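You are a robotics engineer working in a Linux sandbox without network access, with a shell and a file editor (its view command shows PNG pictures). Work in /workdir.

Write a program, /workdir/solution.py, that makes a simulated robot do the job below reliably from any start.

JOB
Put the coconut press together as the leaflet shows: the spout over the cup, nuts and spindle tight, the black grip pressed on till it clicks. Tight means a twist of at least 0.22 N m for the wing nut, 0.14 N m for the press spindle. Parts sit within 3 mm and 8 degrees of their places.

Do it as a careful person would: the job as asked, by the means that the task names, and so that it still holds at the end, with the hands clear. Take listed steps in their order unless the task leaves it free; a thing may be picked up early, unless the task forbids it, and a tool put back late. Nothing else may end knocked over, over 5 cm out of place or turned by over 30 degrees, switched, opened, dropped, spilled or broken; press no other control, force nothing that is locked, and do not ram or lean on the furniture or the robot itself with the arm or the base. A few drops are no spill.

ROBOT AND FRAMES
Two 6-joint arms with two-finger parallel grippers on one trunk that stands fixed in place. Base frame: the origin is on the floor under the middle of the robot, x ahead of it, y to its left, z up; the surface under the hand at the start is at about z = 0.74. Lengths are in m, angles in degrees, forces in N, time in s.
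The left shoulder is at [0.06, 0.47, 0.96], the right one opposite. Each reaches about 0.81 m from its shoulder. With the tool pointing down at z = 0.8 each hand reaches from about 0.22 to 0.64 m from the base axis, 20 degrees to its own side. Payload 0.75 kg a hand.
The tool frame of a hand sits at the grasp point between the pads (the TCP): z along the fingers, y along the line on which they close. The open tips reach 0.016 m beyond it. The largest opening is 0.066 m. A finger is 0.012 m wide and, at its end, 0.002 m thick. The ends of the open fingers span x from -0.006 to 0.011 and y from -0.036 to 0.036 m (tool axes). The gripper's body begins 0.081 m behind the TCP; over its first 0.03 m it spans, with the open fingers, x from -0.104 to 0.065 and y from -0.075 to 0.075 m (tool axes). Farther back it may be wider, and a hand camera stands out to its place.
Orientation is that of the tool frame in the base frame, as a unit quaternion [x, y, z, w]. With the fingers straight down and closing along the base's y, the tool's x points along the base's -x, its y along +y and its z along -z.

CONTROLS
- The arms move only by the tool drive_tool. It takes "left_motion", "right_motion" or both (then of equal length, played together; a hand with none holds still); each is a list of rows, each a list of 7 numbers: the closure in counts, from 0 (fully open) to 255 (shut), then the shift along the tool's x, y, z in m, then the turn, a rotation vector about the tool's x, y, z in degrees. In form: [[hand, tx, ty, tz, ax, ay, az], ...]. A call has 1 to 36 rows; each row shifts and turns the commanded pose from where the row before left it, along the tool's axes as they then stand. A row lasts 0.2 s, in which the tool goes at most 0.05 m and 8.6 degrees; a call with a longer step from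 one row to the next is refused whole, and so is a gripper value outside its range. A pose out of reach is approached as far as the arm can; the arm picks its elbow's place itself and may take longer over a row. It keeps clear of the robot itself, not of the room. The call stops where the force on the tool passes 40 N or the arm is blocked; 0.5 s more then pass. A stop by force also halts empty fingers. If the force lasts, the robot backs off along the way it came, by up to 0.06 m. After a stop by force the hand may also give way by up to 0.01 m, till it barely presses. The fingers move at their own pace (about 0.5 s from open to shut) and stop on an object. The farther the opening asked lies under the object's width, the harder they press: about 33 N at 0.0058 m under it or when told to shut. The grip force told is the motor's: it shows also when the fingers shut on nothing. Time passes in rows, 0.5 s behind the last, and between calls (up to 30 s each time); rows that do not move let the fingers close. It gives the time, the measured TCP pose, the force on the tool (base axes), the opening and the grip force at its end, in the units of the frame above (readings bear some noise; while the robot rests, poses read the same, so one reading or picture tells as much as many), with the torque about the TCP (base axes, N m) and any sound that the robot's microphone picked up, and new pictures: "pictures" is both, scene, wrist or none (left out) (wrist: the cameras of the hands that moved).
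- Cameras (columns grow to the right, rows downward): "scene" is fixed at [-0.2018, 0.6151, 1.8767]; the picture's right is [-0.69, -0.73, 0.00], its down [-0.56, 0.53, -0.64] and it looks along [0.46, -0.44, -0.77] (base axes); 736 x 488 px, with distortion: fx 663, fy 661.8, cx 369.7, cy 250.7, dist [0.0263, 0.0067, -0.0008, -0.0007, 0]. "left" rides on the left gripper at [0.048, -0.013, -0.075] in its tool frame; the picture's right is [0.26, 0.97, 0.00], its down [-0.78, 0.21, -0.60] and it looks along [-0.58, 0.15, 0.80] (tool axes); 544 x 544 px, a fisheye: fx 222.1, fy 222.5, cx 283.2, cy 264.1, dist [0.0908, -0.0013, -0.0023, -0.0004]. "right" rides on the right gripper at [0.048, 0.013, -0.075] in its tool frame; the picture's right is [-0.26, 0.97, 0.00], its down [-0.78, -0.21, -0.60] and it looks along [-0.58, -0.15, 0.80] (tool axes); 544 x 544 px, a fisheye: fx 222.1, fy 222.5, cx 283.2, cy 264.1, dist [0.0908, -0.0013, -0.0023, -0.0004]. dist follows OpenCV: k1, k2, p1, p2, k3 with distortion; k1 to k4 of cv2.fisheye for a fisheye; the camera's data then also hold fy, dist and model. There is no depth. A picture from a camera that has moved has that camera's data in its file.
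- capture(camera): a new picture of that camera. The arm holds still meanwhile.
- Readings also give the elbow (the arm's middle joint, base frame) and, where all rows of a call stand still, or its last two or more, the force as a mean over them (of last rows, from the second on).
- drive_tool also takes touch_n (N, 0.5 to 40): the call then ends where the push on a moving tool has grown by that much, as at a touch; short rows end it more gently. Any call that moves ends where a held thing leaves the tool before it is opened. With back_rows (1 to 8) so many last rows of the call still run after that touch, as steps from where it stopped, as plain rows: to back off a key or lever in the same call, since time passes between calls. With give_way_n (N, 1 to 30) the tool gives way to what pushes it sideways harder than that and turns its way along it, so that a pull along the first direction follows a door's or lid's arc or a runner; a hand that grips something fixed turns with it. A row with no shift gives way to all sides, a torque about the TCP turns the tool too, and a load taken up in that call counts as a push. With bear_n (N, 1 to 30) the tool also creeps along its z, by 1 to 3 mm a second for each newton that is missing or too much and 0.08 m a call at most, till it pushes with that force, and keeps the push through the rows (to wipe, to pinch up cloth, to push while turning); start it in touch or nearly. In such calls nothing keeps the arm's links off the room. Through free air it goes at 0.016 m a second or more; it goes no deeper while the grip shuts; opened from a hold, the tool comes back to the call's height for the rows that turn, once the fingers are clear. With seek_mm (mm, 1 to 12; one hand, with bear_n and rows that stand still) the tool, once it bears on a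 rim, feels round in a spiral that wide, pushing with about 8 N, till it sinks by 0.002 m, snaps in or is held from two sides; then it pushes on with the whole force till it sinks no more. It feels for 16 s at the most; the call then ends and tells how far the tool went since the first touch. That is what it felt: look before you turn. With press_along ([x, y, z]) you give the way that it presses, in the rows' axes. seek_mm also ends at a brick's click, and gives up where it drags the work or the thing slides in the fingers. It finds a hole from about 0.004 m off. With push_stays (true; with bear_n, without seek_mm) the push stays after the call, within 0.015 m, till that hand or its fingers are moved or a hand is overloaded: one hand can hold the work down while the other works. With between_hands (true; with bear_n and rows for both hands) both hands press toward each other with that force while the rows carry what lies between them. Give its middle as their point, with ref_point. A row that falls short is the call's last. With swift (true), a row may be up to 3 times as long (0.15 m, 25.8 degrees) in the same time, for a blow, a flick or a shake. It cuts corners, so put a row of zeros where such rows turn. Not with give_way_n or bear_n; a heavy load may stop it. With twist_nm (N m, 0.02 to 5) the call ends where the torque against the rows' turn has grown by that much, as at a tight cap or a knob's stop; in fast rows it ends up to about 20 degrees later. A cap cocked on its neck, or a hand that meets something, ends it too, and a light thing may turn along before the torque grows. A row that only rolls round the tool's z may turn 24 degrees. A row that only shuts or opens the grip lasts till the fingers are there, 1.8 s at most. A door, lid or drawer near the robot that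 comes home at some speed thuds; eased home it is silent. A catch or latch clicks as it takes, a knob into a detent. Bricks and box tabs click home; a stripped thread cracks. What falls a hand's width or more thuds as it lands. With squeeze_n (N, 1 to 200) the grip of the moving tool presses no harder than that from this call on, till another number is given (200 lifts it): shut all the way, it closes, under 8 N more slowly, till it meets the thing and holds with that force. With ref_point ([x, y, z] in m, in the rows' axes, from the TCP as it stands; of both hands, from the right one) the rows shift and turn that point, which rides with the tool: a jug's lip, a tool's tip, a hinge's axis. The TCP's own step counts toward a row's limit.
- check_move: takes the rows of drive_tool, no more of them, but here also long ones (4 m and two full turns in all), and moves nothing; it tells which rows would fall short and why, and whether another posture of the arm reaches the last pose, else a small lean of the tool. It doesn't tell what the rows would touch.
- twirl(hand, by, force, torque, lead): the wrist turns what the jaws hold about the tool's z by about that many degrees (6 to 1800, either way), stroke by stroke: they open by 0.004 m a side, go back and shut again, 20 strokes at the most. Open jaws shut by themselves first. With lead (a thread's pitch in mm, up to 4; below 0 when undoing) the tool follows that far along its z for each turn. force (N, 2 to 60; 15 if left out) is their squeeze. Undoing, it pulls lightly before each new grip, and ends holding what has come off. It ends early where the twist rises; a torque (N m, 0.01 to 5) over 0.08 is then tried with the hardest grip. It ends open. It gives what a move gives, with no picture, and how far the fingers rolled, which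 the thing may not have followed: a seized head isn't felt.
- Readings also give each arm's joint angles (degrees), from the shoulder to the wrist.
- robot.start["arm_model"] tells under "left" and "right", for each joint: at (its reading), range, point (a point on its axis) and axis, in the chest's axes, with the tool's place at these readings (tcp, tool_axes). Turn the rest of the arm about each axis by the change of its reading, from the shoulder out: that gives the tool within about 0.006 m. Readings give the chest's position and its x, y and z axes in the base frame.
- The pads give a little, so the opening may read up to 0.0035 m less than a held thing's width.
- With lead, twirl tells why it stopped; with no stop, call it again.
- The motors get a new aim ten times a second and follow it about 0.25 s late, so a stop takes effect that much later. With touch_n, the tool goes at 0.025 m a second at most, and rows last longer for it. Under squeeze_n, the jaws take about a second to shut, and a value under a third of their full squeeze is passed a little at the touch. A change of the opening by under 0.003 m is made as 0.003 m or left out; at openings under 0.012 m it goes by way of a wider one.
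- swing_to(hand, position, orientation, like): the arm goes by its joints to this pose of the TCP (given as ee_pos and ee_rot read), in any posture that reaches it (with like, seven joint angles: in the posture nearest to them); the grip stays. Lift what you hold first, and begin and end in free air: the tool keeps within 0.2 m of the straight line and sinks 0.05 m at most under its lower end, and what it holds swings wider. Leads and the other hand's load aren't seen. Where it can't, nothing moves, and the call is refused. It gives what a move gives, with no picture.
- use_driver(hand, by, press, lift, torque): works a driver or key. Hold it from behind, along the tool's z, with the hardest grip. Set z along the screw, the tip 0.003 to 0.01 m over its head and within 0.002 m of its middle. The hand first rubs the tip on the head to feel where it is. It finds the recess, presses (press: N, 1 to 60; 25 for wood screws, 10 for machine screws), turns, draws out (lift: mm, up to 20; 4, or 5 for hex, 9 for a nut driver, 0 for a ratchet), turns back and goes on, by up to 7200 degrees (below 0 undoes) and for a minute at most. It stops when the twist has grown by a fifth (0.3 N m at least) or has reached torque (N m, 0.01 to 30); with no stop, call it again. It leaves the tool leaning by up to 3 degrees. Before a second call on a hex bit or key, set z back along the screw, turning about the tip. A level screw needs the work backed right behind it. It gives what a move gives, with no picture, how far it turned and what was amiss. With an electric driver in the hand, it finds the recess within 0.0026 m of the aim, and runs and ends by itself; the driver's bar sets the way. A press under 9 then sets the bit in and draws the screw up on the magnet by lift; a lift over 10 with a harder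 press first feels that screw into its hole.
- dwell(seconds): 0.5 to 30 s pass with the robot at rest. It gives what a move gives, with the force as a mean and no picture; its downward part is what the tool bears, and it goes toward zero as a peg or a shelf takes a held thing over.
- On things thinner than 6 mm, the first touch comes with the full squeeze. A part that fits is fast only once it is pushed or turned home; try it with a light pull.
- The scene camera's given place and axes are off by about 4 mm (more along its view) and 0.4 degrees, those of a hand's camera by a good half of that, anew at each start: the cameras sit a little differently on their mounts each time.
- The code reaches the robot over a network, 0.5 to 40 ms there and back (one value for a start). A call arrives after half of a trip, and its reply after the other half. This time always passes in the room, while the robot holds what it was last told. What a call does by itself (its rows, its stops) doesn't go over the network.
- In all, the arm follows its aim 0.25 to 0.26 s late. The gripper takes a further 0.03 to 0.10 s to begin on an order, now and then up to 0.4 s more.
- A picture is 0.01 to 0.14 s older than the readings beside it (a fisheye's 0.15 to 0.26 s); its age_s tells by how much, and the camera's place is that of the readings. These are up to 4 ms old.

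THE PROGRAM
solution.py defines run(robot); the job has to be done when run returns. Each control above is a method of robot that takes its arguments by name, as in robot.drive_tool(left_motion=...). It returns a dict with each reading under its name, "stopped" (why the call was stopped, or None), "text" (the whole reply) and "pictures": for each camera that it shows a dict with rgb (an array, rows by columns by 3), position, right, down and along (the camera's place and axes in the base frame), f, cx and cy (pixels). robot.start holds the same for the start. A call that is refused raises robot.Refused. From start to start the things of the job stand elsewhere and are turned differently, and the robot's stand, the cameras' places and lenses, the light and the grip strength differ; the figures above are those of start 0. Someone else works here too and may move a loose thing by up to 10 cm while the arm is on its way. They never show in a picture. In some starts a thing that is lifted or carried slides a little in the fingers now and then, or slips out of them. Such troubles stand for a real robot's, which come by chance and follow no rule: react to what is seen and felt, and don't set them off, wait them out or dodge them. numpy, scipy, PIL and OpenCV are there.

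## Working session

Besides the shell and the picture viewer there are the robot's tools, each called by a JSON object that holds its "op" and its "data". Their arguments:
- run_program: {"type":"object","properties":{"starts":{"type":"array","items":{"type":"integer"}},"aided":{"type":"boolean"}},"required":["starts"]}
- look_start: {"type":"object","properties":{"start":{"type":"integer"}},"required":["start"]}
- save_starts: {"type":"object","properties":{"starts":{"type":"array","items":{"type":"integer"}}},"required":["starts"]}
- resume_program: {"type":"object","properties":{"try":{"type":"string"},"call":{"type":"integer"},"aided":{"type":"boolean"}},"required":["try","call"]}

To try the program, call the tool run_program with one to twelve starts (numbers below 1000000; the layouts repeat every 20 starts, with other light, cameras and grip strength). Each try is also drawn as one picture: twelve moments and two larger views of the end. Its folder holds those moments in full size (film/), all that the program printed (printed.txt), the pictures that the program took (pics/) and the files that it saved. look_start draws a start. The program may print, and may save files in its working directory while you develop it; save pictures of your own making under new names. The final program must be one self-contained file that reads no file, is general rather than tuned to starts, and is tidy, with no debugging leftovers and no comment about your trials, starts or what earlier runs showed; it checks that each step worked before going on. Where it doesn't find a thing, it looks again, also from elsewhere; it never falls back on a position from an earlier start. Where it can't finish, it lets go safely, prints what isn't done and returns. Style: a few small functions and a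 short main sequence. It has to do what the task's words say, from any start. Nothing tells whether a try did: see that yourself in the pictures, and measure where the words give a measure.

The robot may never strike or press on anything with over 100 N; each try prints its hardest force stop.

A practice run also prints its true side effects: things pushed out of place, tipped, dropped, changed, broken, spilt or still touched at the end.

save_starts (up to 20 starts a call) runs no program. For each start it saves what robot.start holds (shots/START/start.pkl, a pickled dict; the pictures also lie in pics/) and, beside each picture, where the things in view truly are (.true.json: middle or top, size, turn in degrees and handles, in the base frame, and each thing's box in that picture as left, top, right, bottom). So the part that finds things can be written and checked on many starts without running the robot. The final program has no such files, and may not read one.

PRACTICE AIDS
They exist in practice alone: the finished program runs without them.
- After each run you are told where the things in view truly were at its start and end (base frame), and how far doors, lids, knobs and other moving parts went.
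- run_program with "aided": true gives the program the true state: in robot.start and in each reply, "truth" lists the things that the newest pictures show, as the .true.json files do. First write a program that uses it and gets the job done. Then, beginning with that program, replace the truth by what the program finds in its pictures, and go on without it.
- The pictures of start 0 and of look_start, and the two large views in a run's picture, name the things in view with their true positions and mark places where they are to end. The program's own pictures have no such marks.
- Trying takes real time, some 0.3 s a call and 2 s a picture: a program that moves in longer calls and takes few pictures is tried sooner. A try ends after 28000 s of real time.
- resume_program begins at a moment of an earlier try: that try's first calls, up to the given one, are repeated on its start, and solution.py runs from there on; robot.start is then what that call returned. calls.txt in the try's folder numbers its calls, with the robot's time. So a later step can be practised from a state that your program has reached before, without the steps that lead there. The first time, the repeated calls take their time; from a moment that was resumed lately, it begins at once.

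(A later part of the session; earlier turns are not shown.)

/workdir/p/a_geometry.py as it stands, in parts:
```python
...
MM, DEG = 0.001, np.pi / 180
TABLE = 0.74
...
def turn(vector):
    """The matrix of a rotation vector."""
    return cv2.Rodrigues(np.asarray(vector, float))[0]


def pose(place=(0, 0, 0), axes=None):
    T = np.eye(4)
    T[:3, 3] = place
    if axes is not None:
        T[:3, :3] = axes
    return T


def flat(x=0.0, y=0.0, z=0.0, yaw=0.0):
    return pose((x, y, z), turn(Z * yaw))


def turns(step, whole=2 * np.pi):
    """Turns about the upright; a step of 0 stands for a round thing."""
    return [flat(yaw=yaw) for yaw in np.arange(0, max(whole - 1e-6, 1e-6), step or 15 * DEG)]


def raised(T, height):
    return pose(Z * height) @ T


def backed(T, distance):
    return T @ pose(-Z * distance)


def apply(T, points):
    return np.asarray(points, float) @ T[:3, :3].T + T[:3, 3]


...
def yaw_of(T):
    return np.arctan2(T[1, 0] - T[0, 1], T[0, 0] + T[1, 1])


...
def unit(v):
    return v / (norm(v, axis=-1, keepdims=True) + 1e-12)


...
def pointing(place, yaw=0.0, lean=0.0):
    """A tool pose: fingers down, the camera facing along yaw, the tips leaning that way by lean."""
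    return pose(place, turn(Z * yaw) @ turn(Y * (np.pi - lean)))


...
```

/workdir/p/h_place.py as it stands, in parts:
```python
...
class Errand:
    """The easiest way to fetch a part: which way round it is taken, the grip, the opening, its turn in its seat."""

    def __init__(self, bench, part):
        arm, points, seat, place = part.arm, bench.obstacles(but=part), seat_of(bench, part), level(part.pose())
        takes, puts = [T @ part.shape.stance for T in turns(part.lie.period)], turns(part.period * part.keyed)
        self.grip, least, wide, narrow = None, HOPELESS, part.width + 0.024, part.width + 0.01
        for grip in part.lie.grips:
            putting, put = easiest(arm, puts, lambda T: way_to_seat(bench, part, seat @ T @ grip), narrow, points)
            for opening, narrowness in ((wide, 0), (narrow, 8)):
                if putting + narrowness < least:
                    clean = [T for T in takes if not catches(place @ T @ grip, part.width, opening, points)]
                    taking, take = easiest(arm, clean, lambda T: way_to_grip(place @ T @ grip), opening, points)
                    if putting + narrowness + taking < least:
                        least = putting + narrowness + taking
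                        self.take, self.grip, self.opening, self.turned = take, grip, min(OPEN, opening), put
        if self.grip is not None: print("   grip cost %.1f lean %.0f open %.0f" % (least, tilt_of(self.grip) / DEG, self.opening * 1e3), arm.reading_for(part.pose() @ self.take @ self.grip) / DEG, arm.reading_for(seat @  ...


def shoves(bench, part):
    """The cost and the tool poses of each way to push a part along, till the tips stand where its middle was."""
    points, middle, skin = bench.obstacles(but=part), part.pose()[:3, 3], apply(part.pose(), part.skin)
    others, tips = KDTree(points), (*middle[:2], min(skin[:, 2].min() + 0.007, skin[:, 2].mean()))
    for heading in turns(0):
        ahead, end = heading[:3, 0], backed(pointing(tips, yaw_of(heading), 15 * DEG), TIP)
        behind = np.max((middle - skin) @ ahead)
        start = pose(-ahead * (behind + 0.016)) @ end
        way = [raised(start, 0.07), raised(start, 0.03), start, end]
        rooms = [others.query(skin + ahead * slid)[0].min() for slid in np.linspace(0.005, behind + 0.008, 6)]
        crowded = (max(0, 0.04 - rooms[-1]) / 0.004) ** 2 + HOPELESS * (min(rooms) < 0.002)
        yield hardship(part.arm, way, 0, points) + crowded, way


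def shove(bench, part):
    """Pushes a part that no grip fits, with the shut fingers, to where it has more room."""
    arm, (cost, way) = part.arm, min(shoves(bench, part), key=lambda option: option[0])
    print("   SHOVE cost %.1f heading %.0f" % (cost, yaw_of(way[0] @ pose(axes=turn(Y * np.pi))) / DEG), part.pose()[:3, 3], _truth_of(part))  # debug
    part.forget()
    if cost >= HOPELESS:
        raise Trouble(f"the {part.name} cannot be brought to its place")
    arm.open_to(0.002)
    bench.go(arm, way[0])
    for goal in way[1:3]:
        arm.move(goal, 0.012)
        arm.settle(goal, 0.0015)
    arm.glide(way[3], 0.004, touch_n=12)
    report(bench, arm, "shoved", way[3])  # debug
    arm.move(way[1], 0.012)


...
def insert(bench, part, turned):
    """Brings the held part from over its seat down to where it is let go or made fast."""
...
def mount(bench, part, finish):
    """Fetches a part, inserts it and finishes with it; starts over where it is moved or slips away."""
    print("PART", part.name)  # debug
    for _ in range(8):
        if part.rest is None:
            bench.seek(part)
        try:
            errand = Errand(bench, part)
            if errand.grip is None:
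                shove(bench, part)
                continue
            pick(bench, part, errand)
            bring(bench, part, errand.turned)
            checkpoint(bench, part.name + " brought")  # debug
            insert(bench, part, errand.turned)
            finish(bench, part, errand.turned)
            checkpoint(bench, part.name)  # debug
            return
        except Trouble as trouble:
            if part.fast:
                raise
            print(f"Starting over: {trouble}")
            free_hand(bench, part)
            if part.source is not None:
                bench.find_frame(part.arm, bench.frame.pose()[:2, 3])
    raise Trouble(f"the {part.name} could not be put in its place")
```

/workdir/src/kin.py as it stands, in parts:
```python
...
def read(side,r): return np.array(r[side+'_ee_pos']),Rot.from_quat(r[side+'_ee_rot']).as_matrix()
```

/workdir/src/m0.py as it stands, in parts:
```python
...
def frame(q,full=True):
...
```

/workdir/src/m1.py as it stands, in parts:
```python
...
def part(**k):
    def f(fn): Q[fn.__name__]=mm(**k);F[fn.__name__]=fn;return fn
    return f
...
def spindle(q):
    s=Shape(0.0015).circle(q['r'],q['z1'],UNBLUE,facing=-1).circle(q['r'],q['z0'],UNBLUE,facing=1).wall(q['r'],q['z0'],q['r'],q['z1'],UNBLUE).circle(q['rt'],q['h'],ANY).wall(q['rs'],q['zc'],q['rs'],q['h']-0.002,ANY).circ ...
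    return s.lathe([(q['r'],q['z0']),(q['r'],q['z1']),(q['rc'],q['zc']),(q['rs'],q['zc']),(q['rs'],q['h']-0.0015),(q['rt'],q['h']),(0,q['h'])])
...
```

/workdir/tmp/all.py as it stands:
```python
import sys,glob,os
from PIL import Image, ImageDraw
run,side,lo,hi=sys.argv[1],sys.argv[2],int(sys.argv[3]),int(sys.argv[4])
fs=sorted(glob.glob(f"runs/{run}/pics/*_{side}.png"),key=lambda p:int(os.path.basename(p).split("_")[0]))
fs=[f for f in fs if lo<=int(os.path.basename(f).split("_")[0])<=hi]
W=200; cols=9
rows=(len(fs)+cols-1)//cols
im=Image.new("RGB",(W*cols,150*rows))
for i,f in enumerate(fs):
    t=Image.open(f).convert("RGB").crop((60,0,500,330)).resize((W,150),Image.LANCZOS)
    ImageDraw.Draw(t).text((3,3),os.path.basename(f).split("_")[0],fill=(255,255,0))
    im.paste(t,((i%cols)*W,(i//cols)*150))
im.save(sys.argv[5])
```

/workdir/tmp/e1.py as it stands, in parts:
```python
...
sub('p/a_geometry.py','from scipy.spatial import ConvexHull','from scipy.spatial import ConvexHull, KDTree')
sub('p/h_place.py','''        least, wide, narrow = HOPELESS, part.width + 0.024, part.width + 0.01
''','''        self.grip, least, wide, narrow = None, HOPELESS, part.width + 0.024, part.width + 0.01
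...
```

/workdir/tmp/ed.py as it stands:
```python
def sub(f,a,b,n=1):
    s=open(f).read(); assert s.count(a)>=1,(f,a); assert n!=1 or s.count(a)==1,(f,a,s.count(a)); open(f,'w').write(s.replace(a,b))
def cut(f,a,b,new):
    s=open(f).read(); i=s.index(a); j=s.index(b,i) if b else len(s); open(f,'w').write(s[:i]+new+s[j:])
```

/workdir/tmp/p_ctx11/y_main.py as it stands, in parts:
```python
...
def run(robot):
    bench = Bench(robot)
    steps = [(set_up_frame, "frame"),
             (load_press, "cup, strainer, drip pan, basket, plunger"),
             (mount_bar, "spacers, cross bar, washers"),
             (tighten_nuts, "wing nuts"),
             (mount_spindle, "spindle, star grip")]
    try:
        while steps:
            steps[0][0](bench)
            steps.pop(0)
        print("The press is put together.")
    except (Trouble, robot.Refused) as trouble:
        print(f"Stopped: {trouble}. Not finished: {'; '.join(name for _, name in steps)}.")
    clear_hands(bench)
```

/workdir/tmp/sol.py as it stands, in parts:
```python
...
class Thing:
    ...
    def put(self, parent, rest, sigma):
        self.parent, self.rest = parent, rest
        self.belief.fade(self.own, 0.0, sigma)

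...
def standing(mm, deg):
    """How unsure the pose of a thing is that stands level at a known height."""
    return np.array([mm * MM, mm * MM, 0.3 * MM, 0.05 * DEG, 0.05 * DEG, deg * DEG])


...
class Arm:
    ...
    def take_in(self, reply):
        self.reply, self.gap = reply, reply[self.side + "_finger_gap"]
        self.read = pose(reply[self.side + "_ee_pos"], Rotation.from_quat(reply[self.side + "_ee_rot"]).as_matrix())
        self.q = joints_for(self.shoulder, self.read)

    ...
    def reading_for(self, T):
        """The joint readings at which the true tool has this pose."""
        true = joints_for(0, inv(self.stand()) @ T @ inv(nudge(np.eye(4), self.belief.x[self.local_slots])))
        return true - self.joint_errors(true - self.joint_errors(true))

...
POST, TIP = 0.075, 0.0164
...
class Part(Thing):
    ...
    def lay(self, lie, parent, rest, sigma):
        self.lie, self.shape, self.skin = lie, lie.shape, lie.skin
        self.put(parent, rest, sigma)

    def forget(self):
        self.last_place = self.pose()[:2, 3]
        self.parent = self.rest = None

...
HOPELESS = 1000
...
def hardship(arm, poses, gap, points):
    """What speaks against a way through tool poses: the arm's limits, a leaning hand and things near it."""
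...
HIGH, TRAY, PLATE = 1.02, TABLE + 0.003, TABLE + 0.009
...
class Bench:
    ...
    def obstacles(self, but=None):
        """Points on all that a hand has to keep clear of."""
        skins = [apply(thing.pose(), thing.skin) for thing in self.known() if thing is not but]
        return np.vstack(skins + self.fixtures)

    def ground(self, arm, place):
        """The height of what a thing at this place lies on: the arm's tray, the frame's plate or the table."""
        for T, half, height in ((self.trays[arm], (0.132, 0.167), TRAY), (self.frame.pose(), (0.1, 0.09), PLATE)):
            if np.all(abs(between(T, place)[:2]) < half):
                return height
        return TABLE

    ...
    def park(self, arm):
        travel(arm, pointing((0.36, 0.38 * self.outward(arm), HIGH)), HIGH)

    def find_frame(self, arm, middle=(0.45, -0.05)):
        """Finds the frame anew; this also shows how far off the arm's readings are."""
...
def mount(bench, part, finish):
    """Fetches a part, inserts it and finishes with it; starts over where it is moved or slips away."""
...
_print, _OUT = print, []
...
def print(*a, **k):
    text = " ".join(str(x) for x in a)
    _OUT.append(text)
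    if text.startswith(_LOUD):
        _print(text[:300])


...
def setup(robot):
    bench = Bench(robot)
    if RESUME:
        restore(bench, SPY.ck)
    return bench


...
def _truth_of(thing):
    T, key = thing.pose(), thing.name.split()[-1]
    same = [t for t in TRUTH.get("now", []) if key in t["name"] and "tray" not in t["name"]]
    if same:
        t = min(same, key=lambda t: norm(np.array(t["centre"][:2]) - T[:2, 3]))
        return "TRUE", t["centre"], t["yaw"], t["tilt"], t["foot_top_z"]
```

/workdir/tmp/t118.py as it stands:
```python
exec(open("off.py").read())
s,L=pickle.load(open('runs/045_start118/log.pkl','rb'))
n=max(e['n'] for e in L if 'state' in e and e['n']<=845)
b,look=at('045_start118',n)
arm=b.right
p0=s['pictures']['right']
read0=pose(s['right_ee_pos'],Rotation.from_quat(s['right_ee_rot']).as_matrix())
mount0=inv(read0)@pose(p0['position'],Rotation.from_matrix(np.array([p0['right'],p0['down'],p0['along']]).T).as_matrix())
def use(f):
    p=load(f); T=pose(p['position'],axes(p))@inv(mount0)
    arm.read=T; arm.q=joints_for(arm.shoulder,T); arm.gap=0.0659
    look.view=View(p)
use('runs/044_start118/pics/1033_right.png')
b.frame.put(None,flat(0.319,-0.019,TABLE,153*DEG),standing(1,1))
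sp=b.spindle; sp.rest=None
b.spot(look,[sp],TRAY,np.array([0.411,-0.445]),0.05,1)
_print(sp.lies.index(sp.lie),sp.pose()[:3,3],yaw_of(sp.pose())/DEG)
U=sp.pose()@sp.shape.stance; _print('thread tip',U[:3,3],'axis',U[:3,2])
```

```bash
cd /workdir && cat > tmp/e2.py <<'E'
import sys; sys.path.insert(0,'tmp')
from ed import sub,cut
cut('p/h_place.py','def shoves(bench, part):','def shove(bench, part):','''def shoves(bench, part, length=0.05):
    """The cost and the tool poses of each way to push a part along by that length."""
    points, middle, skin = bench.obstacles(but=part), part.pose()[:3, 3], apply(part.pose(), part.skin)
    others, tips = KDTree(points), (*middle[:2], min(skin[:, 2].min() + 0.007, skin[:, 2].mean()))
    for heading in turns(0):
        ahead = heading[:3, 0]
        rooms = [others.query(skin + ahead * slid)[0].min() for slid in np.linspace(0.005, length, 8)]
        crowded = (max(0, 0.04 - rooms[-1]) / 0.004) ** 2 + HOPELESS * (min(rooms) < 0.002)
        behind = np.max((middle - skin) @ ahead) + 0.016
        for swivel in turns(90 * DEG):
            start = backed(pointing(tips - behind * ahead, yaw_of(heading), 10 * DEG) @ swivel, TIP)
            way = [raised(start, 0.07), raised(start, 0.03), start, pose(ahead * (length + 0.01)) @ start]
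            yield hardship(part.arm, way, 0, points) + crowded, way


''')
sub('p/h_place.py','''    print("   SHOVE cost %.1f heading %.0f" % (cost, yaw_of(way[0] @ pose(axes=turn(Y * np.pi))) / DEG), part.pose()[:3, 3], _truth_of(part))  # debug''','''    print("   SHOVE cost %.1f" % cost, way[2][:3, 3] * 1e3, way[3][:3, 3] * 1e3, part.pose()[:3, 3] * 1e3, _truth_of(part))  # debug''')
E
python3 tmp/e2.py
cat > tmp/t118c.py <<'E'
exec(open("tmp/t118.py").read())
import time
t=time.time()
for c,w in sorted(shoves(b,sp),key=lambda o:o[0])[:12]: _print('%.1f'%c, (w[3][:2,3]-w[2][:2,3]).round(3), '%.0f'%(np.angle(complex(*(w[3][:2,3]-w[2][:2,3])))/DEG), arm.reading_for(w[2])/DEG)
_print(time.time()-t)
def trial(part,home,reach,N,lie):
    rng=np.random.default_rng(0); res=[]
    others=KDTree(b.obstacles(but=part))
    while len(res)<N:
        xy=home+rng.normal(size=2)*reach; T=flat(*xy,TRAY+lie.foot,rng.uniform(-np.pi,np.pi))
        if b.ground(arm,T)!=TRAY: continue
        part.lay(lie,None,T,standing(1,1))
        sk=apply(T,part.skin)
        if others.query(sk)[0].min()<0.005 or others.query(sk.mean(0))[0]<0.012: continue
        k=0
        while k<4 and Errand(b,part).grip is None:
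            c,w=min(shoves(b,part),key=lambda o:o[0])
            if c>=HOPELESS: k=9; _print('  stuck',(xy-home)*1e3,yaw_of(T)/DEG,c); break
            part.lay(lie,None,pose(unit(w[3][:3,3]-w[2][:3,3])*0.05)@part.pose(),standing(1,1)); k+=1
        res.append(k)
    _print(part.name,np.bincount(res))
trial(sp,np.array([0.433,-0.424]),0.035,80,sp.lies[1])
E
time python3 tmp/t118c.py
```

```text
1 [ 0.41 -0.44  0.74] 31.434069892487166
thread tip [ 0.39 -0.42  0.76] axis [ 0.52 -0.85  0.  ]
42.8 [-0.03  0.05] 120 [ -6.49  29.67 110.04  11.19  45.96 141.04]
77.3 [-0.02  0.06] 105 [ -8.05  27.39 114.67  13.77  41.86 152.07]
77.8 [-0.02  0.06] 105 [ -8.08  27.33 114.79  13.8   41.88 -27.98]
1044.1 [-0.03  0.05] 120 [ -6.53  29.61 110.15  11.18  46.   -39.  ]
1046.1 [-0.03  0.05] 120 [ -6.48  29.61 110.13  11.25  45.97  51.  ]
1046.1 [-0.03  0.05] 120 [  -6.54   29.66  110.06   11.12   45.99 -128.97]
1078.7 [-0.02  0.06] 105 [ -8.03  27.35 114.75  13.85  41.86  62.03]
1078.8 [-0.02  0.06] 105 [  -8.1    27.38  114.71   13.72   41.88 -117.94]
1084.7 [-0.04  0.04] 135 [ -4.39  31.64 106.01   8.61  49.42 130.31]
1086.8 [-0.04  0.04] 135 [ -4.44  31.59 106.11   8.58  49.46 -49.73]
1087.7 [-0.04  0.04] 135 [ -4.39  31.59 106.11   8.65  49.43  40.28]
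1087.7 [-0.04  0.04] 135 [  -4.44   31.65  106.01    8.54   49.45 -139.69]
0.2928910255432129
  stuck [-0.21 26.87] 126.67532840433252 1034.0070562006274
  stuck [-59.62 -36.37] -38.092764229596874 1071.9858935860957
  stuck [-34.13 -21.72] 89.36073902924817 1036.1714273819512
  stuck [ 20.42 -50.35] 77.94476444369053 1032.0458053345017
spindle [56 14  1  0  5  0  0  0  0  4]
real	0m48.904s
user	0m49.004s
sys	0m0.192s
```

```bash
cd /workdir && cat > p/x20.py <<'E'
from i_screw import *


def run(robot):
    bench = setup(robot)
    for arm in (bench.left, bench.right):
        arm.take_in(robot._r.start)
        arm.aim, arm.lag = arm.q.copy(), np.zeros(6)
    bench.right.closure = 90
    bench.frame.put(None, flat(0.319, -0.019, TABLE, 153 * DEG), standing(6, 4))
    bench.spindle.forget()
    bench.spindle.source = np.eye(4)
    bench.find_frame(bench.right, bench.frame.pose()[:2, 3])
    mount(bench, bench.spindle, screw_tight)
    mount(bench, bench.star, press_home)
    bench.park(bench.right)
    print("The press is put together.")
E
python3 build.py p/x20.py debug ck=runs/045_start118/ck_845.pkl
```

```text
1982 lines
```

{"op": "resume_program", "data": {"try": "044_start118", "call": 956, "aided": true}}

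```text
start 118: the program ran to its end; ended at 2291 s after 247 calls; force stops 0; side effects: none; picture: runs/046_start118/film.png
truly, at the start (base frame, m): press frame middle [0.372, -0.032, 0.842], turned 54.0 degrees; milk cup middle [0.298, 0.239, 0.764], turned -90.0 degrees; milk strainer middle [0.308, 0.354, 0.755], turned -90.0 degrees; drip pan middle [0.476, 0.355, 0.757], turned -90.0 degrees; press basket middle [0.503, 0.231, 0.778], turned -90.0 degrees; plunger middle [0.401, 0.236, 0.762], turned -90.0 degrees; post spacer middle [0.438, -0.28, 0.763], turned -90.0 degrees; post spacer middle [0.438, -0.335, 0.763], turned -90.0 degrees; cross bar middle [0.513, -0.365, 0.75], turned -90.0 degrees; thick washer middle [0.368, -0.279, 0.757], turned -90.0 degrees; thick washer middle [0.368, -0.334, 0.757], turned -90.0 degrees; wing nut middle [0.293, -0.283, 0.754], turned -91.0 degrees; wing nut middle [0.293, -0.355, 0.754], turned -90.0 degrees; press spindle middle [0.437, -0.425, 0.776], turned -90.0 degrees; star grip middle [0.342, -0.434, 0.757], turned -90.0 degrees; fittings tray middle [0.403, -0.364, 0.755], turned -90.0 degrees
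truly, at the end (base frame, m): press frame middle [0.324, -0.019, 0.842], turned 153.0 degrees; milk cup middle [0.349, 0.028, 0.773], turned -149.0 degrees; milk strainer middle [0.349, 0.027, 0.792], turned -84.0 degrees; drip pan middle [0.317, -0.034, 0.819], turned 152.0 degrees; press basket middle [0.311, -0.045, 0.85], turned 139.0 degrees; plunger middle [0.312, -0.045, 0.882], turned 18.0 degrees; post spacer middle [0.244, -0.013, 0.895], turned -88.0 degrees; post spacer middle [0.378, -0.081, 0.895], turned -72.0 degrees; cross bar middle [0.311, -0.046, 0.922], turned -27.0 degrees; thick washer middle [0.377, -0.081, 0.931], turned 3.0 degrees; thick washer middle [0.244, -0.012, 0.931], turned 3.0 degrees; wing nut middle [0.244, -0.012, 0.944], turned -38.0 degrees; wing nut middle [0.377, -0.08, 0.944], turned -69.0 degrees; press spindle middle [0.311, -0.046, 0.934], turned 88.0 degrees; star grip middle [0.311, -0.046, 0.968], turned -27.0 degrees; fittings tray middle [0.4, -0.363, 0.755], turned -90.0 degrees
Starting over: the right hand was stopped: stopped in row 8 (right hand): the held thing left the tool; the commanded pose is now the measured one
The press is put together.
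calls 1092 cpu 22
```

```bash
cd /workdir; grep -v "j5 \|sink \[" runs/046_start118/debug.txt | cut -c1-230 | head -90; python3 tmp/all.py 046_start118 right 0 2000 tmp/a.png
```

```text
     #848 sees frame True 0.81/0.45 moved [ 0.05 -0.1   0.  ] own [ 0.17  0.77  0.01 -0.01 -0.01  0.23] | err [-5.5 -0.6  0. ] tilt 0.0 true 0
PART spindle
     spot star grip 0 [ 335.08 -433.67] 30 0.92 35.6 True
     spot spindle 0 [ 409.25 -445.7 ] -0 0.36 11.5 True
     spot spindle 1 [ 406.35 -445.42] 33 0.65 32.5 True
     spot spindle 1 [ 415.27 -458.89] -146 0.53 24.8 True
     spot spindle 1 [ 407.3  -445.31] 34 0.49 33.8 True
     spot spindle 1 [ 416.56 -459.17] -145 0.36 23.1 True
   SHOVE cost 38.8 [ 431.55 -487.31  766.15] [ 401.55 -435.35  766.15] [ 407.3  -445.31  743.  ] ('TRUE', [0.411, -0.445, 0.758], 33.0, 90, [0.738, 0.778])
#865 shoved: frame [318.49 -19.6 ] 153.2 | tcp [ 403.95 -438.72  766.89] gap 2.6 F [ 3.1 -0.7  0.2] T [-0.02  0.05  0.03] aim-q [ 0.42  0.58  0.86 -0.15 -0.47  0.61] miss [ 2.4  -3.38  0.74] [-0.41  0.33  0.32]
     spot star grip 0 [ 335.28 -432.96] 30 0.91 35.4 True
     spot spindle 1 [ 382.66 -406.66] 34 0.70 37.5 True
     spot spindle 1 [ 391.73 -419.6 ] -145 0.53 26.1 True
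     spot spindle 1 [ 383.45 -406.58] 33 0.51 36.5 True
     spot spindle 1 [ 392.31 -419.89] -145 0.39 26.1 True
   grip cost 51.9 lean 75 open 39 [   1.98   25.62  118.67   18.41   44.33 -129.92] [ 40.4   17.8  122.77 110.79  54.8   43.35]
     #879 sees spindle True 0.47/1.00 moved [ 0.14 -0.38 -0.03] own [-0.09 -0.39 -0.03 -0.   -0.    0.22] | err [-3.4  0.   5. ] tilt 0.0 true 90
     #881 sees spindle True 0.41/1.00 moved [-0.76  0.51 -0.05] own [-0.44  0.44 -0.08 -0.01 -0.   -0.45] | err [-4.2  0.5  4.9] tilt 0.0 true 90
#888 shut: frame [318.49 -19.6 ] 153.2 | tcp [ 387.41 -413.75  767.47] gap 29.0 F [ 0.5 -0.2  2.9] T [-0.04  0.    0.01] aim-q [ 0.05  1.7   0.48  0.2  -0.25  0.31] miss [-0.48  0.5  -0.88] [-0.23 -0.33 -0.52]
   #889 drive_tool: stopped in row 8 (right hand): the held thing left the tool; the commanded pose is now the measured one 
Starting over: the right hand was stopped: stopped in row 8 (right hand): the held thing left the tool; the commanded pose is now the measured one
     #894 sees frame True 0.80/0.45 moved [ 0.04 -0.03 -0.  ] own [ 0.11  0.67 -0.01 -0.01 -0.01  0.26] | err [-5.4 -0.5 -0. ] tilt 0.0 true 0
     spot star grip 0 [ 335.02 -433.36] 30 0.91 35.7 True
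     spot spindle 1 [ 379.58 -404.63] 38 0.66 33.3 True
     spot spindle 1 [ 389.22 -416.69] -141 0.49 22.9 True
     spot spindle 1 [ 380.8  -404.79] 37 0.50 35.9 True
     spot spindle 1 [ 390.61 -417.78] -142 0.40 26.9 True
   grip cost 43.3 lean 65 open 39 [  -1.68   29.96  113.55   23.81   54.39 -140.15] [ 57.5    6.82 130.36 166.36  22.32  16.03]
     #906 sees spindle True 0.49/1.00 moved [-1.25  1.27 -0.17] own [-0.23  1.77 -0.17 -0.01 -0.    0.13] | err [-4.4  0.5  4.8] tilt 0.0 true 90
     #908 sees spindle True 0.46/1.00 moved [-0.3   0.36  0.06] own [-0.25  2.24 -0.11 -0.03 -0.   -0.64] | err [-4.8  0.8  4.9] tilt 0.0 true 90
#917 shut: frame [318.73 -19.55] 153.3 | tcp [ 385.07 -411.58  767.88] gap 29.4 F [ 0.9  0.5 -0.9] T [-0.04 -0.06  0.  ] aim-q [ 0.07 -0.85  0.27 -0.12 -0.13  0.12] miss [-0.82  0.57 -0.3 ] [ 0.06 -0.26  0.25]
     #919 sees spindle True 0.51/1.00 moved [ 0.22 -1.31  0.65] own [-0.59  0.64  1.19 -0.43  0.63  0.13] | err [-22.   24.2  19.9] tilt 89.5 true 90
     #923 sees spindle True 0.49/0.98 moved [ 0.18 -1.37  0.42] own [-1.37  1.79  1.6   0.25  1.37  0.18] | err [-4.2 -2.8  0.4] tilt 1.3 true 1
     #923 sees frame True 0.71/0.24 moved [ 0.01 -0.93  0.38] own [-0.45  1.43  0.36  0.05 -0.    0.17] | err [-5.3 -1.5  0.4] tilt 0.0 true 0
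     #923 sees cross bar True 0.73/0.72 moved [-0.91 -1.46 -0.53] own [ 0.05  1.51 -0.46 -0.02 -0.    0.08] | err [-6.7 -3.6 -0.1] tilt 0.0 true 0
CHECKPOINT spindle brought 924 t=1962
     #925 sees spindle True 0.53/0.98 moved [0.05 0.09 0.25] own [-1.36  1.68  1.85 -0.05  1.3   0.16] | err [-6.3 -1.9 -0.9] tilt 0.4 true 0
     #925 sees frame True 0.84/0.14 moved [-0.55  0.16  0.08] own [ 0.21  1.69  0.38  0.03 -0.01  0.22] | err [-6.  -1.4  0.4] tilt 0.0 true 0
     #925 sees cross bar True 0.74/0.17 moved [ 1.47  2.19 -0.07] own [-0.08  0.77 -0.67 -0.01  0.    0.09] | err [-5.8 -1.2 -0.1] tilt 0.1 true 0
     #927 sees spindle True 0.54/0.99 moved [-0.01 -0.06  0.05] own [-1.38  1.74  1.91 -0.05  1.3   0.16] | err [-5.8 -1.6 -0.2] tilt 0.1 true 1
     #927 sees frame True 0.80/0.15 moved [ 0.3  -0.   -0.02] own [-0.2  -0.14  0.46  0.09 -0.01  0.3 ] | err [-4.8  0.   0.5] tilt 0.1 true 0
     #927 sees cross bar True 0.72/0.17 moved [-0.12  0.45 -0.29] own [-0.09  0.68 -0.74 -0.01  0.    0.05] | err [-5.6 -0.8 -0.5] tilt 0.1 true 0
   hover [-0.28  0.53 27.59] tilt 0.5
     #937 sees spindle True 0.56/0.99 moved [-0.16 -0.22  0.22] own [-1.34  2.02  2.12  0.03  1.19  0.17] | err [-6.3 -1.6  0.7] tilt 0.7 true 1
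     #937 sees frame True 0.86/0.14 moved [-0.61 -1.   -0.52] own [ 0.14  0.82 -0.29 -0.01 -0.04  0.15] | err [-5.5 -0.7 -0.3] tilt 0.0 true 0
     #937 sees cross bar True 0.78/0.11 moved [0.71 0.68 0.01] own [ 0.07 -0.67 -0.87 -0.01  0.    0.15] | err [-5.3 -0.5 -1.1] tilt 0.1 true 0
   down to 18.0: [ 0.19 -0.99 18.4 ] tilt 0.9 ('TRUE', [0.312, -0.046, 0.951], 88.0, 1, [0.92, 0.981])
     #941 sees spindle True 0.60/0.99 moved [ 0.23  0.64 -0.01] own [-1.25  1.34  2.11 -0.93  1.04  0.14] | err [-5.6 -0.8  0.9] tilt 0.6 true 0
     #941 sees frame True 0.82/0.15 moved [ 0.45 -0.07 -0.45] own [-0.48  0.3  -0.72 -0.01 -0.09  0.31] | err [-4.7 -0.5 -0.7] tilt 0.1 true 0
     #941 sees cross bar True 0.67/0.09 moved [0.14 0.3  0.17] own [ 0.16 -1.02 -0.85 -0.01  0.01  0.2 ] | err [-4.7 -0.3 -1.4] tilt 0.1 true 0
   down to 11.0: [-0.86 -0.5  12.43] tilt 0.6 ('TRUE', [0.311, -0.046, 0.944], 88.0, 0, [0.914, 0.974])
     #948 sees frame True 0.86/0.18 moved [-0.04 -0.3   0.16] own [-0.54  0.49 -0.43  0.01 -0.08  0.25] | err [-4.7 -0.7 -0.4] tilt 0.1 true 0
     #948 sees spindle True 0.55/1.00 moved [-0.31 -0.24  0.28] own [0.12 0.33 0.27 0.27 0.58 0.  ] | err [-5.1 -1.8  0. ] tilt 0.6 true 0
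   left at [-0.29 -0.23 11.28] tilt 0.6 ('TRUE', [0.311, -0.045, 0.944], 88.0, 0, [0.914, 0.974])
     #950 sees frame True 0.86/0.19 moved [-0.15 -0.51  0.17] own [-0.62  1.03 -0.25  0.   -0.08  0.21] | err [-4.9 -1.2 -0.3] tilt 0.1 true 0
     #950 sees spindle True 0.57/1.00 moved [ 0.28  0.1  -0.16] own [-0.02  0.1  -0.02  0.34  0.57 -0.  ] | err [-5.  -2.2 -0.1] tilt 0.7 true 0
   left at [-0.06 -0.1  11.  ] tilt 0.7 ('TRUE', [0.311, -0.045, 0.944], 88.0, 0, [0.914, 0.974])
     #952 sees frame True 0.86/0.18 moved [0.04 0.11 0.03] own [-0.62  0.9  -0.23  0.01 -0.08  0.27] | err [-4.9 -1.1 -0.2] tilt 0.1 true 0
     #952 sees spindle True 0.59/1.00 moved [-0.1  -0.19 -0.21] own [-0.03  0.34 -0.25  0.37  0.57 -0.  ] | err [-5.1 -2.3 -0.3] tilt 0.7 true 0
   left at [-0.16 -0.31 10.77] tilt 0.7 ('TRUE', [0.311, -0.045, 0.944], 88.0, 0, [0.914, 0.974])
     #960 sees frame True 0.73/0.37 moved [ 0.33  0.86 -0.03] own [-0.52 -0.01 -0.27 -0.02 -0.05  0.25] | err [-4.5 -0.2 -0.3] tilt 0.1 true 0
     #960 sees spindle True 0.62/1.00 moved [-0.01  0.65 -0.31] own [ 0.05 -0.13 -0.48  0.01  0.01 -0.  ] | err [-4.7 -0.5 -0.5] tilt 0.1 true 0
     #968 sees frame True 0.72/0.33 moved [-0.69  0.13  0.05] own [ 0.33 -0.15 -0.07 -0.04 -0.05  0.27] | err [-5.2  0.3 -0.1] tilt 0.1 true 0
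     #968 sees spindle True 0.55/1.00 moved [-0.11  0.49  0.79] own [ 0.13 -0.18  0.73  0.   -0.   -0.  ] | err [-5.5 -0.2  0.1] tilt 0.0 true 0
   height 9.9 yaw 153 ('TRUE', [0.311, -0.045, 0.943], -179.0, 0, [0.913, 0.973])
     #975 sees frame True 0.73/0.32 moved [ 0.31 -0.24  0.25] own [ 0.08 -0.24  0.23 -0.04 -0.03  0.33] | err [-5.   0.2  0.2] tilt 0.1 true 0
     #975 sees spindle True 0.55/1.00 moved [-0.17  0.5   0.31] own [ 0.18 -0.17  0.3   0.    0.   -0.  ] | err [-5.3  0.8  0.3] tilt 0.0 true 0
   height 8.9 yaw 153 ('TRUE', [0.311, -0.046, 0.942], -86.0, 0, [0.912, 0.972])
     #983 sees frame True 0.73/0.33 moved [ 0.   -0.35 -0.1 ] own [ 0.07 -0.1   0.14 -0.03 -0.    0.4 ] | err [-5.   0.1  0.1] tilt 0.0 true 0
     #983 sees spindle True 0.52/1.00 moved [-0.08  0.52 -0.21] own [ 0.14 -0.2  -0.2   0.   -0.   -0.  ] | err [-5.3 -0.3  0.7] tilt 0.0 true 0
   height 7.4 yaw 153 ('TRUE', [0.311, -0.045, 0.94], 7.0, 0, [0.91, 0.97])
     #991 sees frame True 0.73/0.33 moved [-0.23  0.   -0.03] own [ 0.38 -0.17  0.1  -0.04 -0.02  0.46] | err [-5.3  0.3  0.1] tilt 0.0 true 0
     #991 sees spindle True 0.53/1.00 moved [0.   0.56 0.34] own [ 0.12 -0.22  0.31  0.   -0.   -0.  ] | err [-5.4 -0.1  0.7] tilt 0.0 true 0
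   height 6.4 yaw 153 ('TRUE', [0.311, -0.045, 0.939], 99.0, 0, [0.909, 0.969])
     #998 sees frame True 0.71/0.32 moved [-0.32 -0.42 -0.21] own [ 0.57  0.16 -0.09  0.02 -0.05  0.39] | err [-5.6  0.1 -0.1] tilt 0.0 true 0
     #998 sees spindle True 0.52/1.00 moved [ 0.06  0.62 -0.06] own [ 0.11 -0.26 -0.08  0.   -0.    0.  ] | err [-5.6  0.9  0.1] tilt 0.1 true 0
   height 5.0 yaw 153 ('TRUE', [0.311, -0.046, 0.938], -170.0, 0, [0.908, 0.968])
     #1008 sees frame True 0.72/0.32 moved [-0.02 -0.49 -0.03] own [ 0.45  0.39 -0.12  0.07 -0.05  0.43] | err [-5.6 -0.1 -0.1] tilt 0.1 true 0
     #1008 sees spindle True 0.54/1.00 moved [0.   0.61 0.03] own [ 0.13 -0.24  0.01  0.    0.   -0.  ] | err [-5.5  0.7 -0.2] tilt 0.1 true 0
   height 3.8 yaw 153 ('TRUE', [0.311, -0.046, 0.937], -78.0, 0, [0.907, 0.967])
     #1017 sees frame True 0.70/0.32 moved [0.21 0.26 0.26] own [ 0.48 -0.14  0.15  0.01 -0.05  0.44] | err [-5.4  0.3  0.1] tilt 0.0 true 0
     #1017 sees spindle True 0.53/1.00 moved [-0.1   0.44  0.02] own [ 0.14 -0.17  0.02 -0.    0.    0.  ] | err [-5.5  0.9  0.8] tilt 0.1 true 0
   height 2.5 yaw 153 ('TRUE', [0.311, -0.046, 0.935], 14.0, 0, [0.905, 0.965])
   #1022 drive_tool: stopped in row 13 (right hand): the torque grew by the amount asked; the commanded pose is now the measured one 
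     #1035 sees frame True 0.74/0.37 moved [-0.18 -0.42 -0.21] own [ 0.55  0.18 -0.07  0.02 -0.04  0.34] | err [-5.6  0.1 -0.1] tilt 0.0 true 0
     #1035 sees spindle True 0.49/1.00 moved [0.25 0.65 0.02] own [ 0.06 -0.29 -0.06  0.    0.   -0.  ] | err [-5.4  0.9  0.2] tilt 0.1 true 0
   height 1.0 yaw 153 ('TRUE', [0.311, -0.046, 0.934], 88.0, 0, [0.904, 0.964])
     #1037 sees frame True 0.72/0.38 moved [ 0.03 -0.33 -0.1 ] own [ 0.44  0.22 -0.11  0.05 -0.06  0.39] | err [-5.5  0.  -0.1] tilt 0.1 true 0
     #1037 sees spindle True 0.54/1.00 moved [0.27 0.63 0.16] own [ 0.1  -0.95  0.12 -0.19  0.06  0.  ] | err [-5.1  1.1  0.3] tilt 0.2 true 0
   left at [0.34 0.9  1.2 ] tilt 0.2 ('TRUE', [0.311, -0.046, 0.934], 88.0, 0, [0.904, 0.964])
```

View /workdir/tmp/a.png

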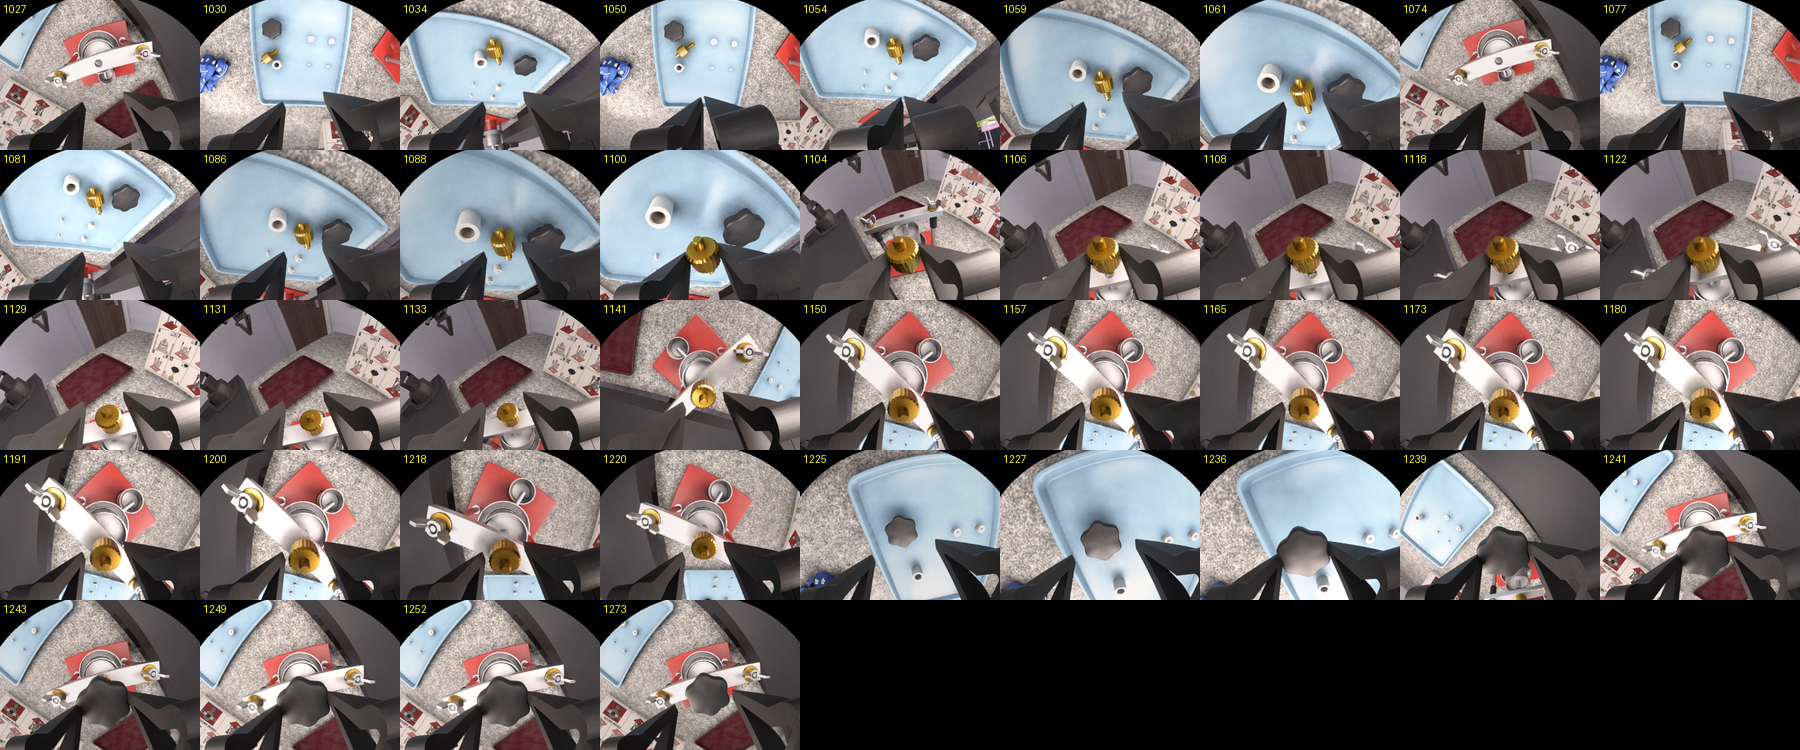

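```bash
cd /workdir && python3 tmp/all.py 044_start118 left 170 400 tmp/a.png
```

```text
(no output)
```

View /workdir/tmp/a.png

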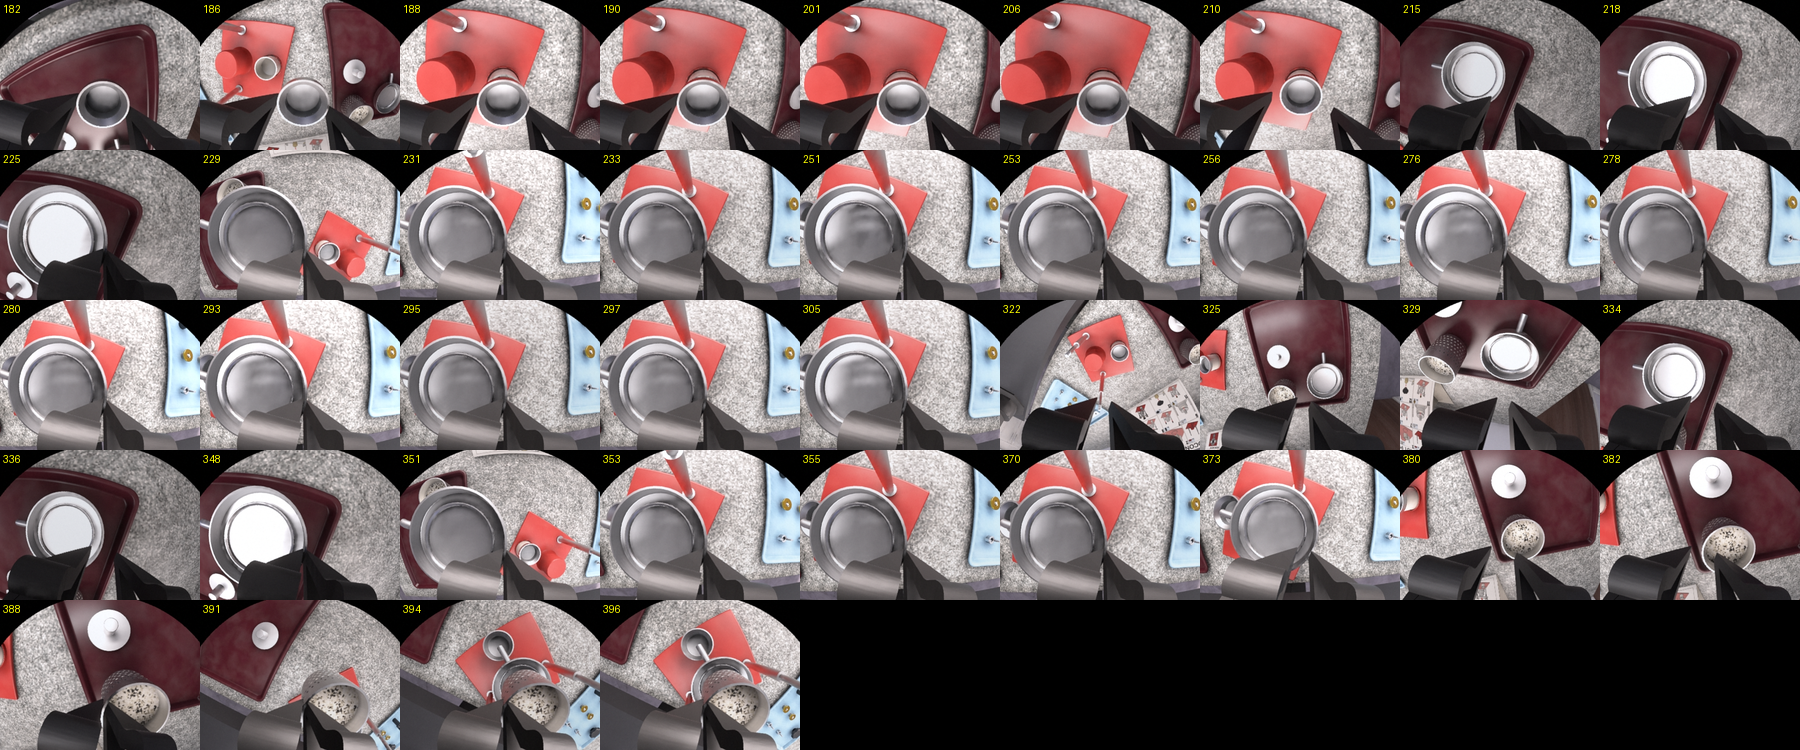

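```bash
cd /workdir && cat > tmp/e3.py <<'E'
import sys; sys.path.insert(0,'tmp')
from ed import sub,cut
sub('p/h_place.py','''    """The easiest way to fetch a part: which way round it is taken, the grip, the opening, its turn in its seat."""''',
 '''    """The easiest way to fetch a part: the grip (or None), which way round, the opening, its turn in its seat."""''')
sub('p/h_place.py','''    """Fetches a part, inserts it and finishes with it; starts over where it is moved or slips away."""''',
 '''    """Fetches a part, inserts it and finishes with it; starts over where it is moved, slips away or is hemmed in."""''')
E
python3 tmp/e3.py && python3 build.py && python3 tmp/lint.py solution.py && diff tmp/final_v1.py solution.py; cp solution.py tmp/final_v2.py; cp -r p tmp/p_ctx11b
```

```text
1847 lines
unused var likely_places layer
unused var likely_places layer
unused name BLUE
over120 0 over130 0 max 120
['            print(f"Starting over: {trouble}")', '            print(f"The {arm.side} hand is not parked: {trouble}")', '        print("The press is put together.")', '        print(f"Stopped: {trouble}. Not finished: {\'; \'.join(name for _, name in steps)}.")']
14c14
< from scipy.spatial import ConvexHull
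---
> from scipy.spatial import ConvexHull, KDTree
1450c1450
<     """The easiest way to fetch a part: which way round it is taken, the grip, the opening, its turn in its seat."""
---
>     """The easiest way to fetch a part: the grip (or None), which way round, the opening, its turn in its seat."""
1455c1455
<         least, wide, narrow = HOPELESS, part.width + 0.024, part.width + 0.01
---
>         self.grip, least, wide, narrow = None, HOPELESS, part.width + 0.024, part.width + 0.01
1465,1467c1465,1494
<         if least == HOPELESS:
<             part.forget()
<             raise Trouble(f"the {part.name} cannot be brought to its place")
---
> 
> 
> def shoves(bench, part, length=0.05):
>     """The cost and the tool poses of each way to push a part along by that length."""
>     points, middle, skin = bench.obstacles(but=part), part.pose()[:3, 3], apply(part.pose(), part.skin)
>     others, tips = KDTree(points), (*middle[:2], min(skin[:, 2].min() + 0.007, skin[:, 2].mean()))
>     for heading in turns(0):
>         ahead = heading[:3, 0]
>         rooms = [others.query(skin + ahead * slid)[0].min() for slid in np.linspace(0.005, length, 8)]
>         crowded = (max(0, 0.04 - rooms[-1]) / 0.004) ** 2 + HOPELESS * (min(rooms) < 0.002)
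>         behind = np.max((middle - skin) @ ahead) + 0.016
>         for swivel in turns(90 * DEG):
>             start = backed(pointing(tips - behind * ahead, yaw_of(heading), 10 * DEG) @ swivel, TIP)
>             way = [raised(start, 0.07), raised(start, 0.03), start, pose(ahead * (length + 0.01)) @ start]
>             yield hardship(part.arm, way, 0, points) + crowded, way
> 
> 
> def shove(bench, part):
>     """Pushes a part that no grip fits, with the shut fingers, to where it has more room."""
>     arm, (cost, way) = part.arm, min(shoves(bench, part), key=lambda option: option[0])
>     part.forget()
>     if cost >= HOPELESS:
>         raise Trouble(f"the {part.name} cannot be brought to its place")
>     arm.open_to(0.002)
>     bench.go(arm, way[0])
>     for goal in way[1:3]:
>         arm.move(goal, 0.012)
>         arm.settle(goal, 0.0015)
>     arm.glide(way[3], 0.004, touch_n=12)
>     arm.move(way[1], 0.012)
1644,1645c1671,1672
<     """Fetches a part, inserts it and finishes with it; starts over where it is moved or slips away."""
<     for _ in range(5):
---
>     """Fetches a part, inserts it and finishes with it; starts over where it is moved, slips away or is hemmed in."""
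>     for _ in range(8):
1649a1677,1679
>             if errand.grip is None:
>                 shove(bench, part)
>                 continue
```

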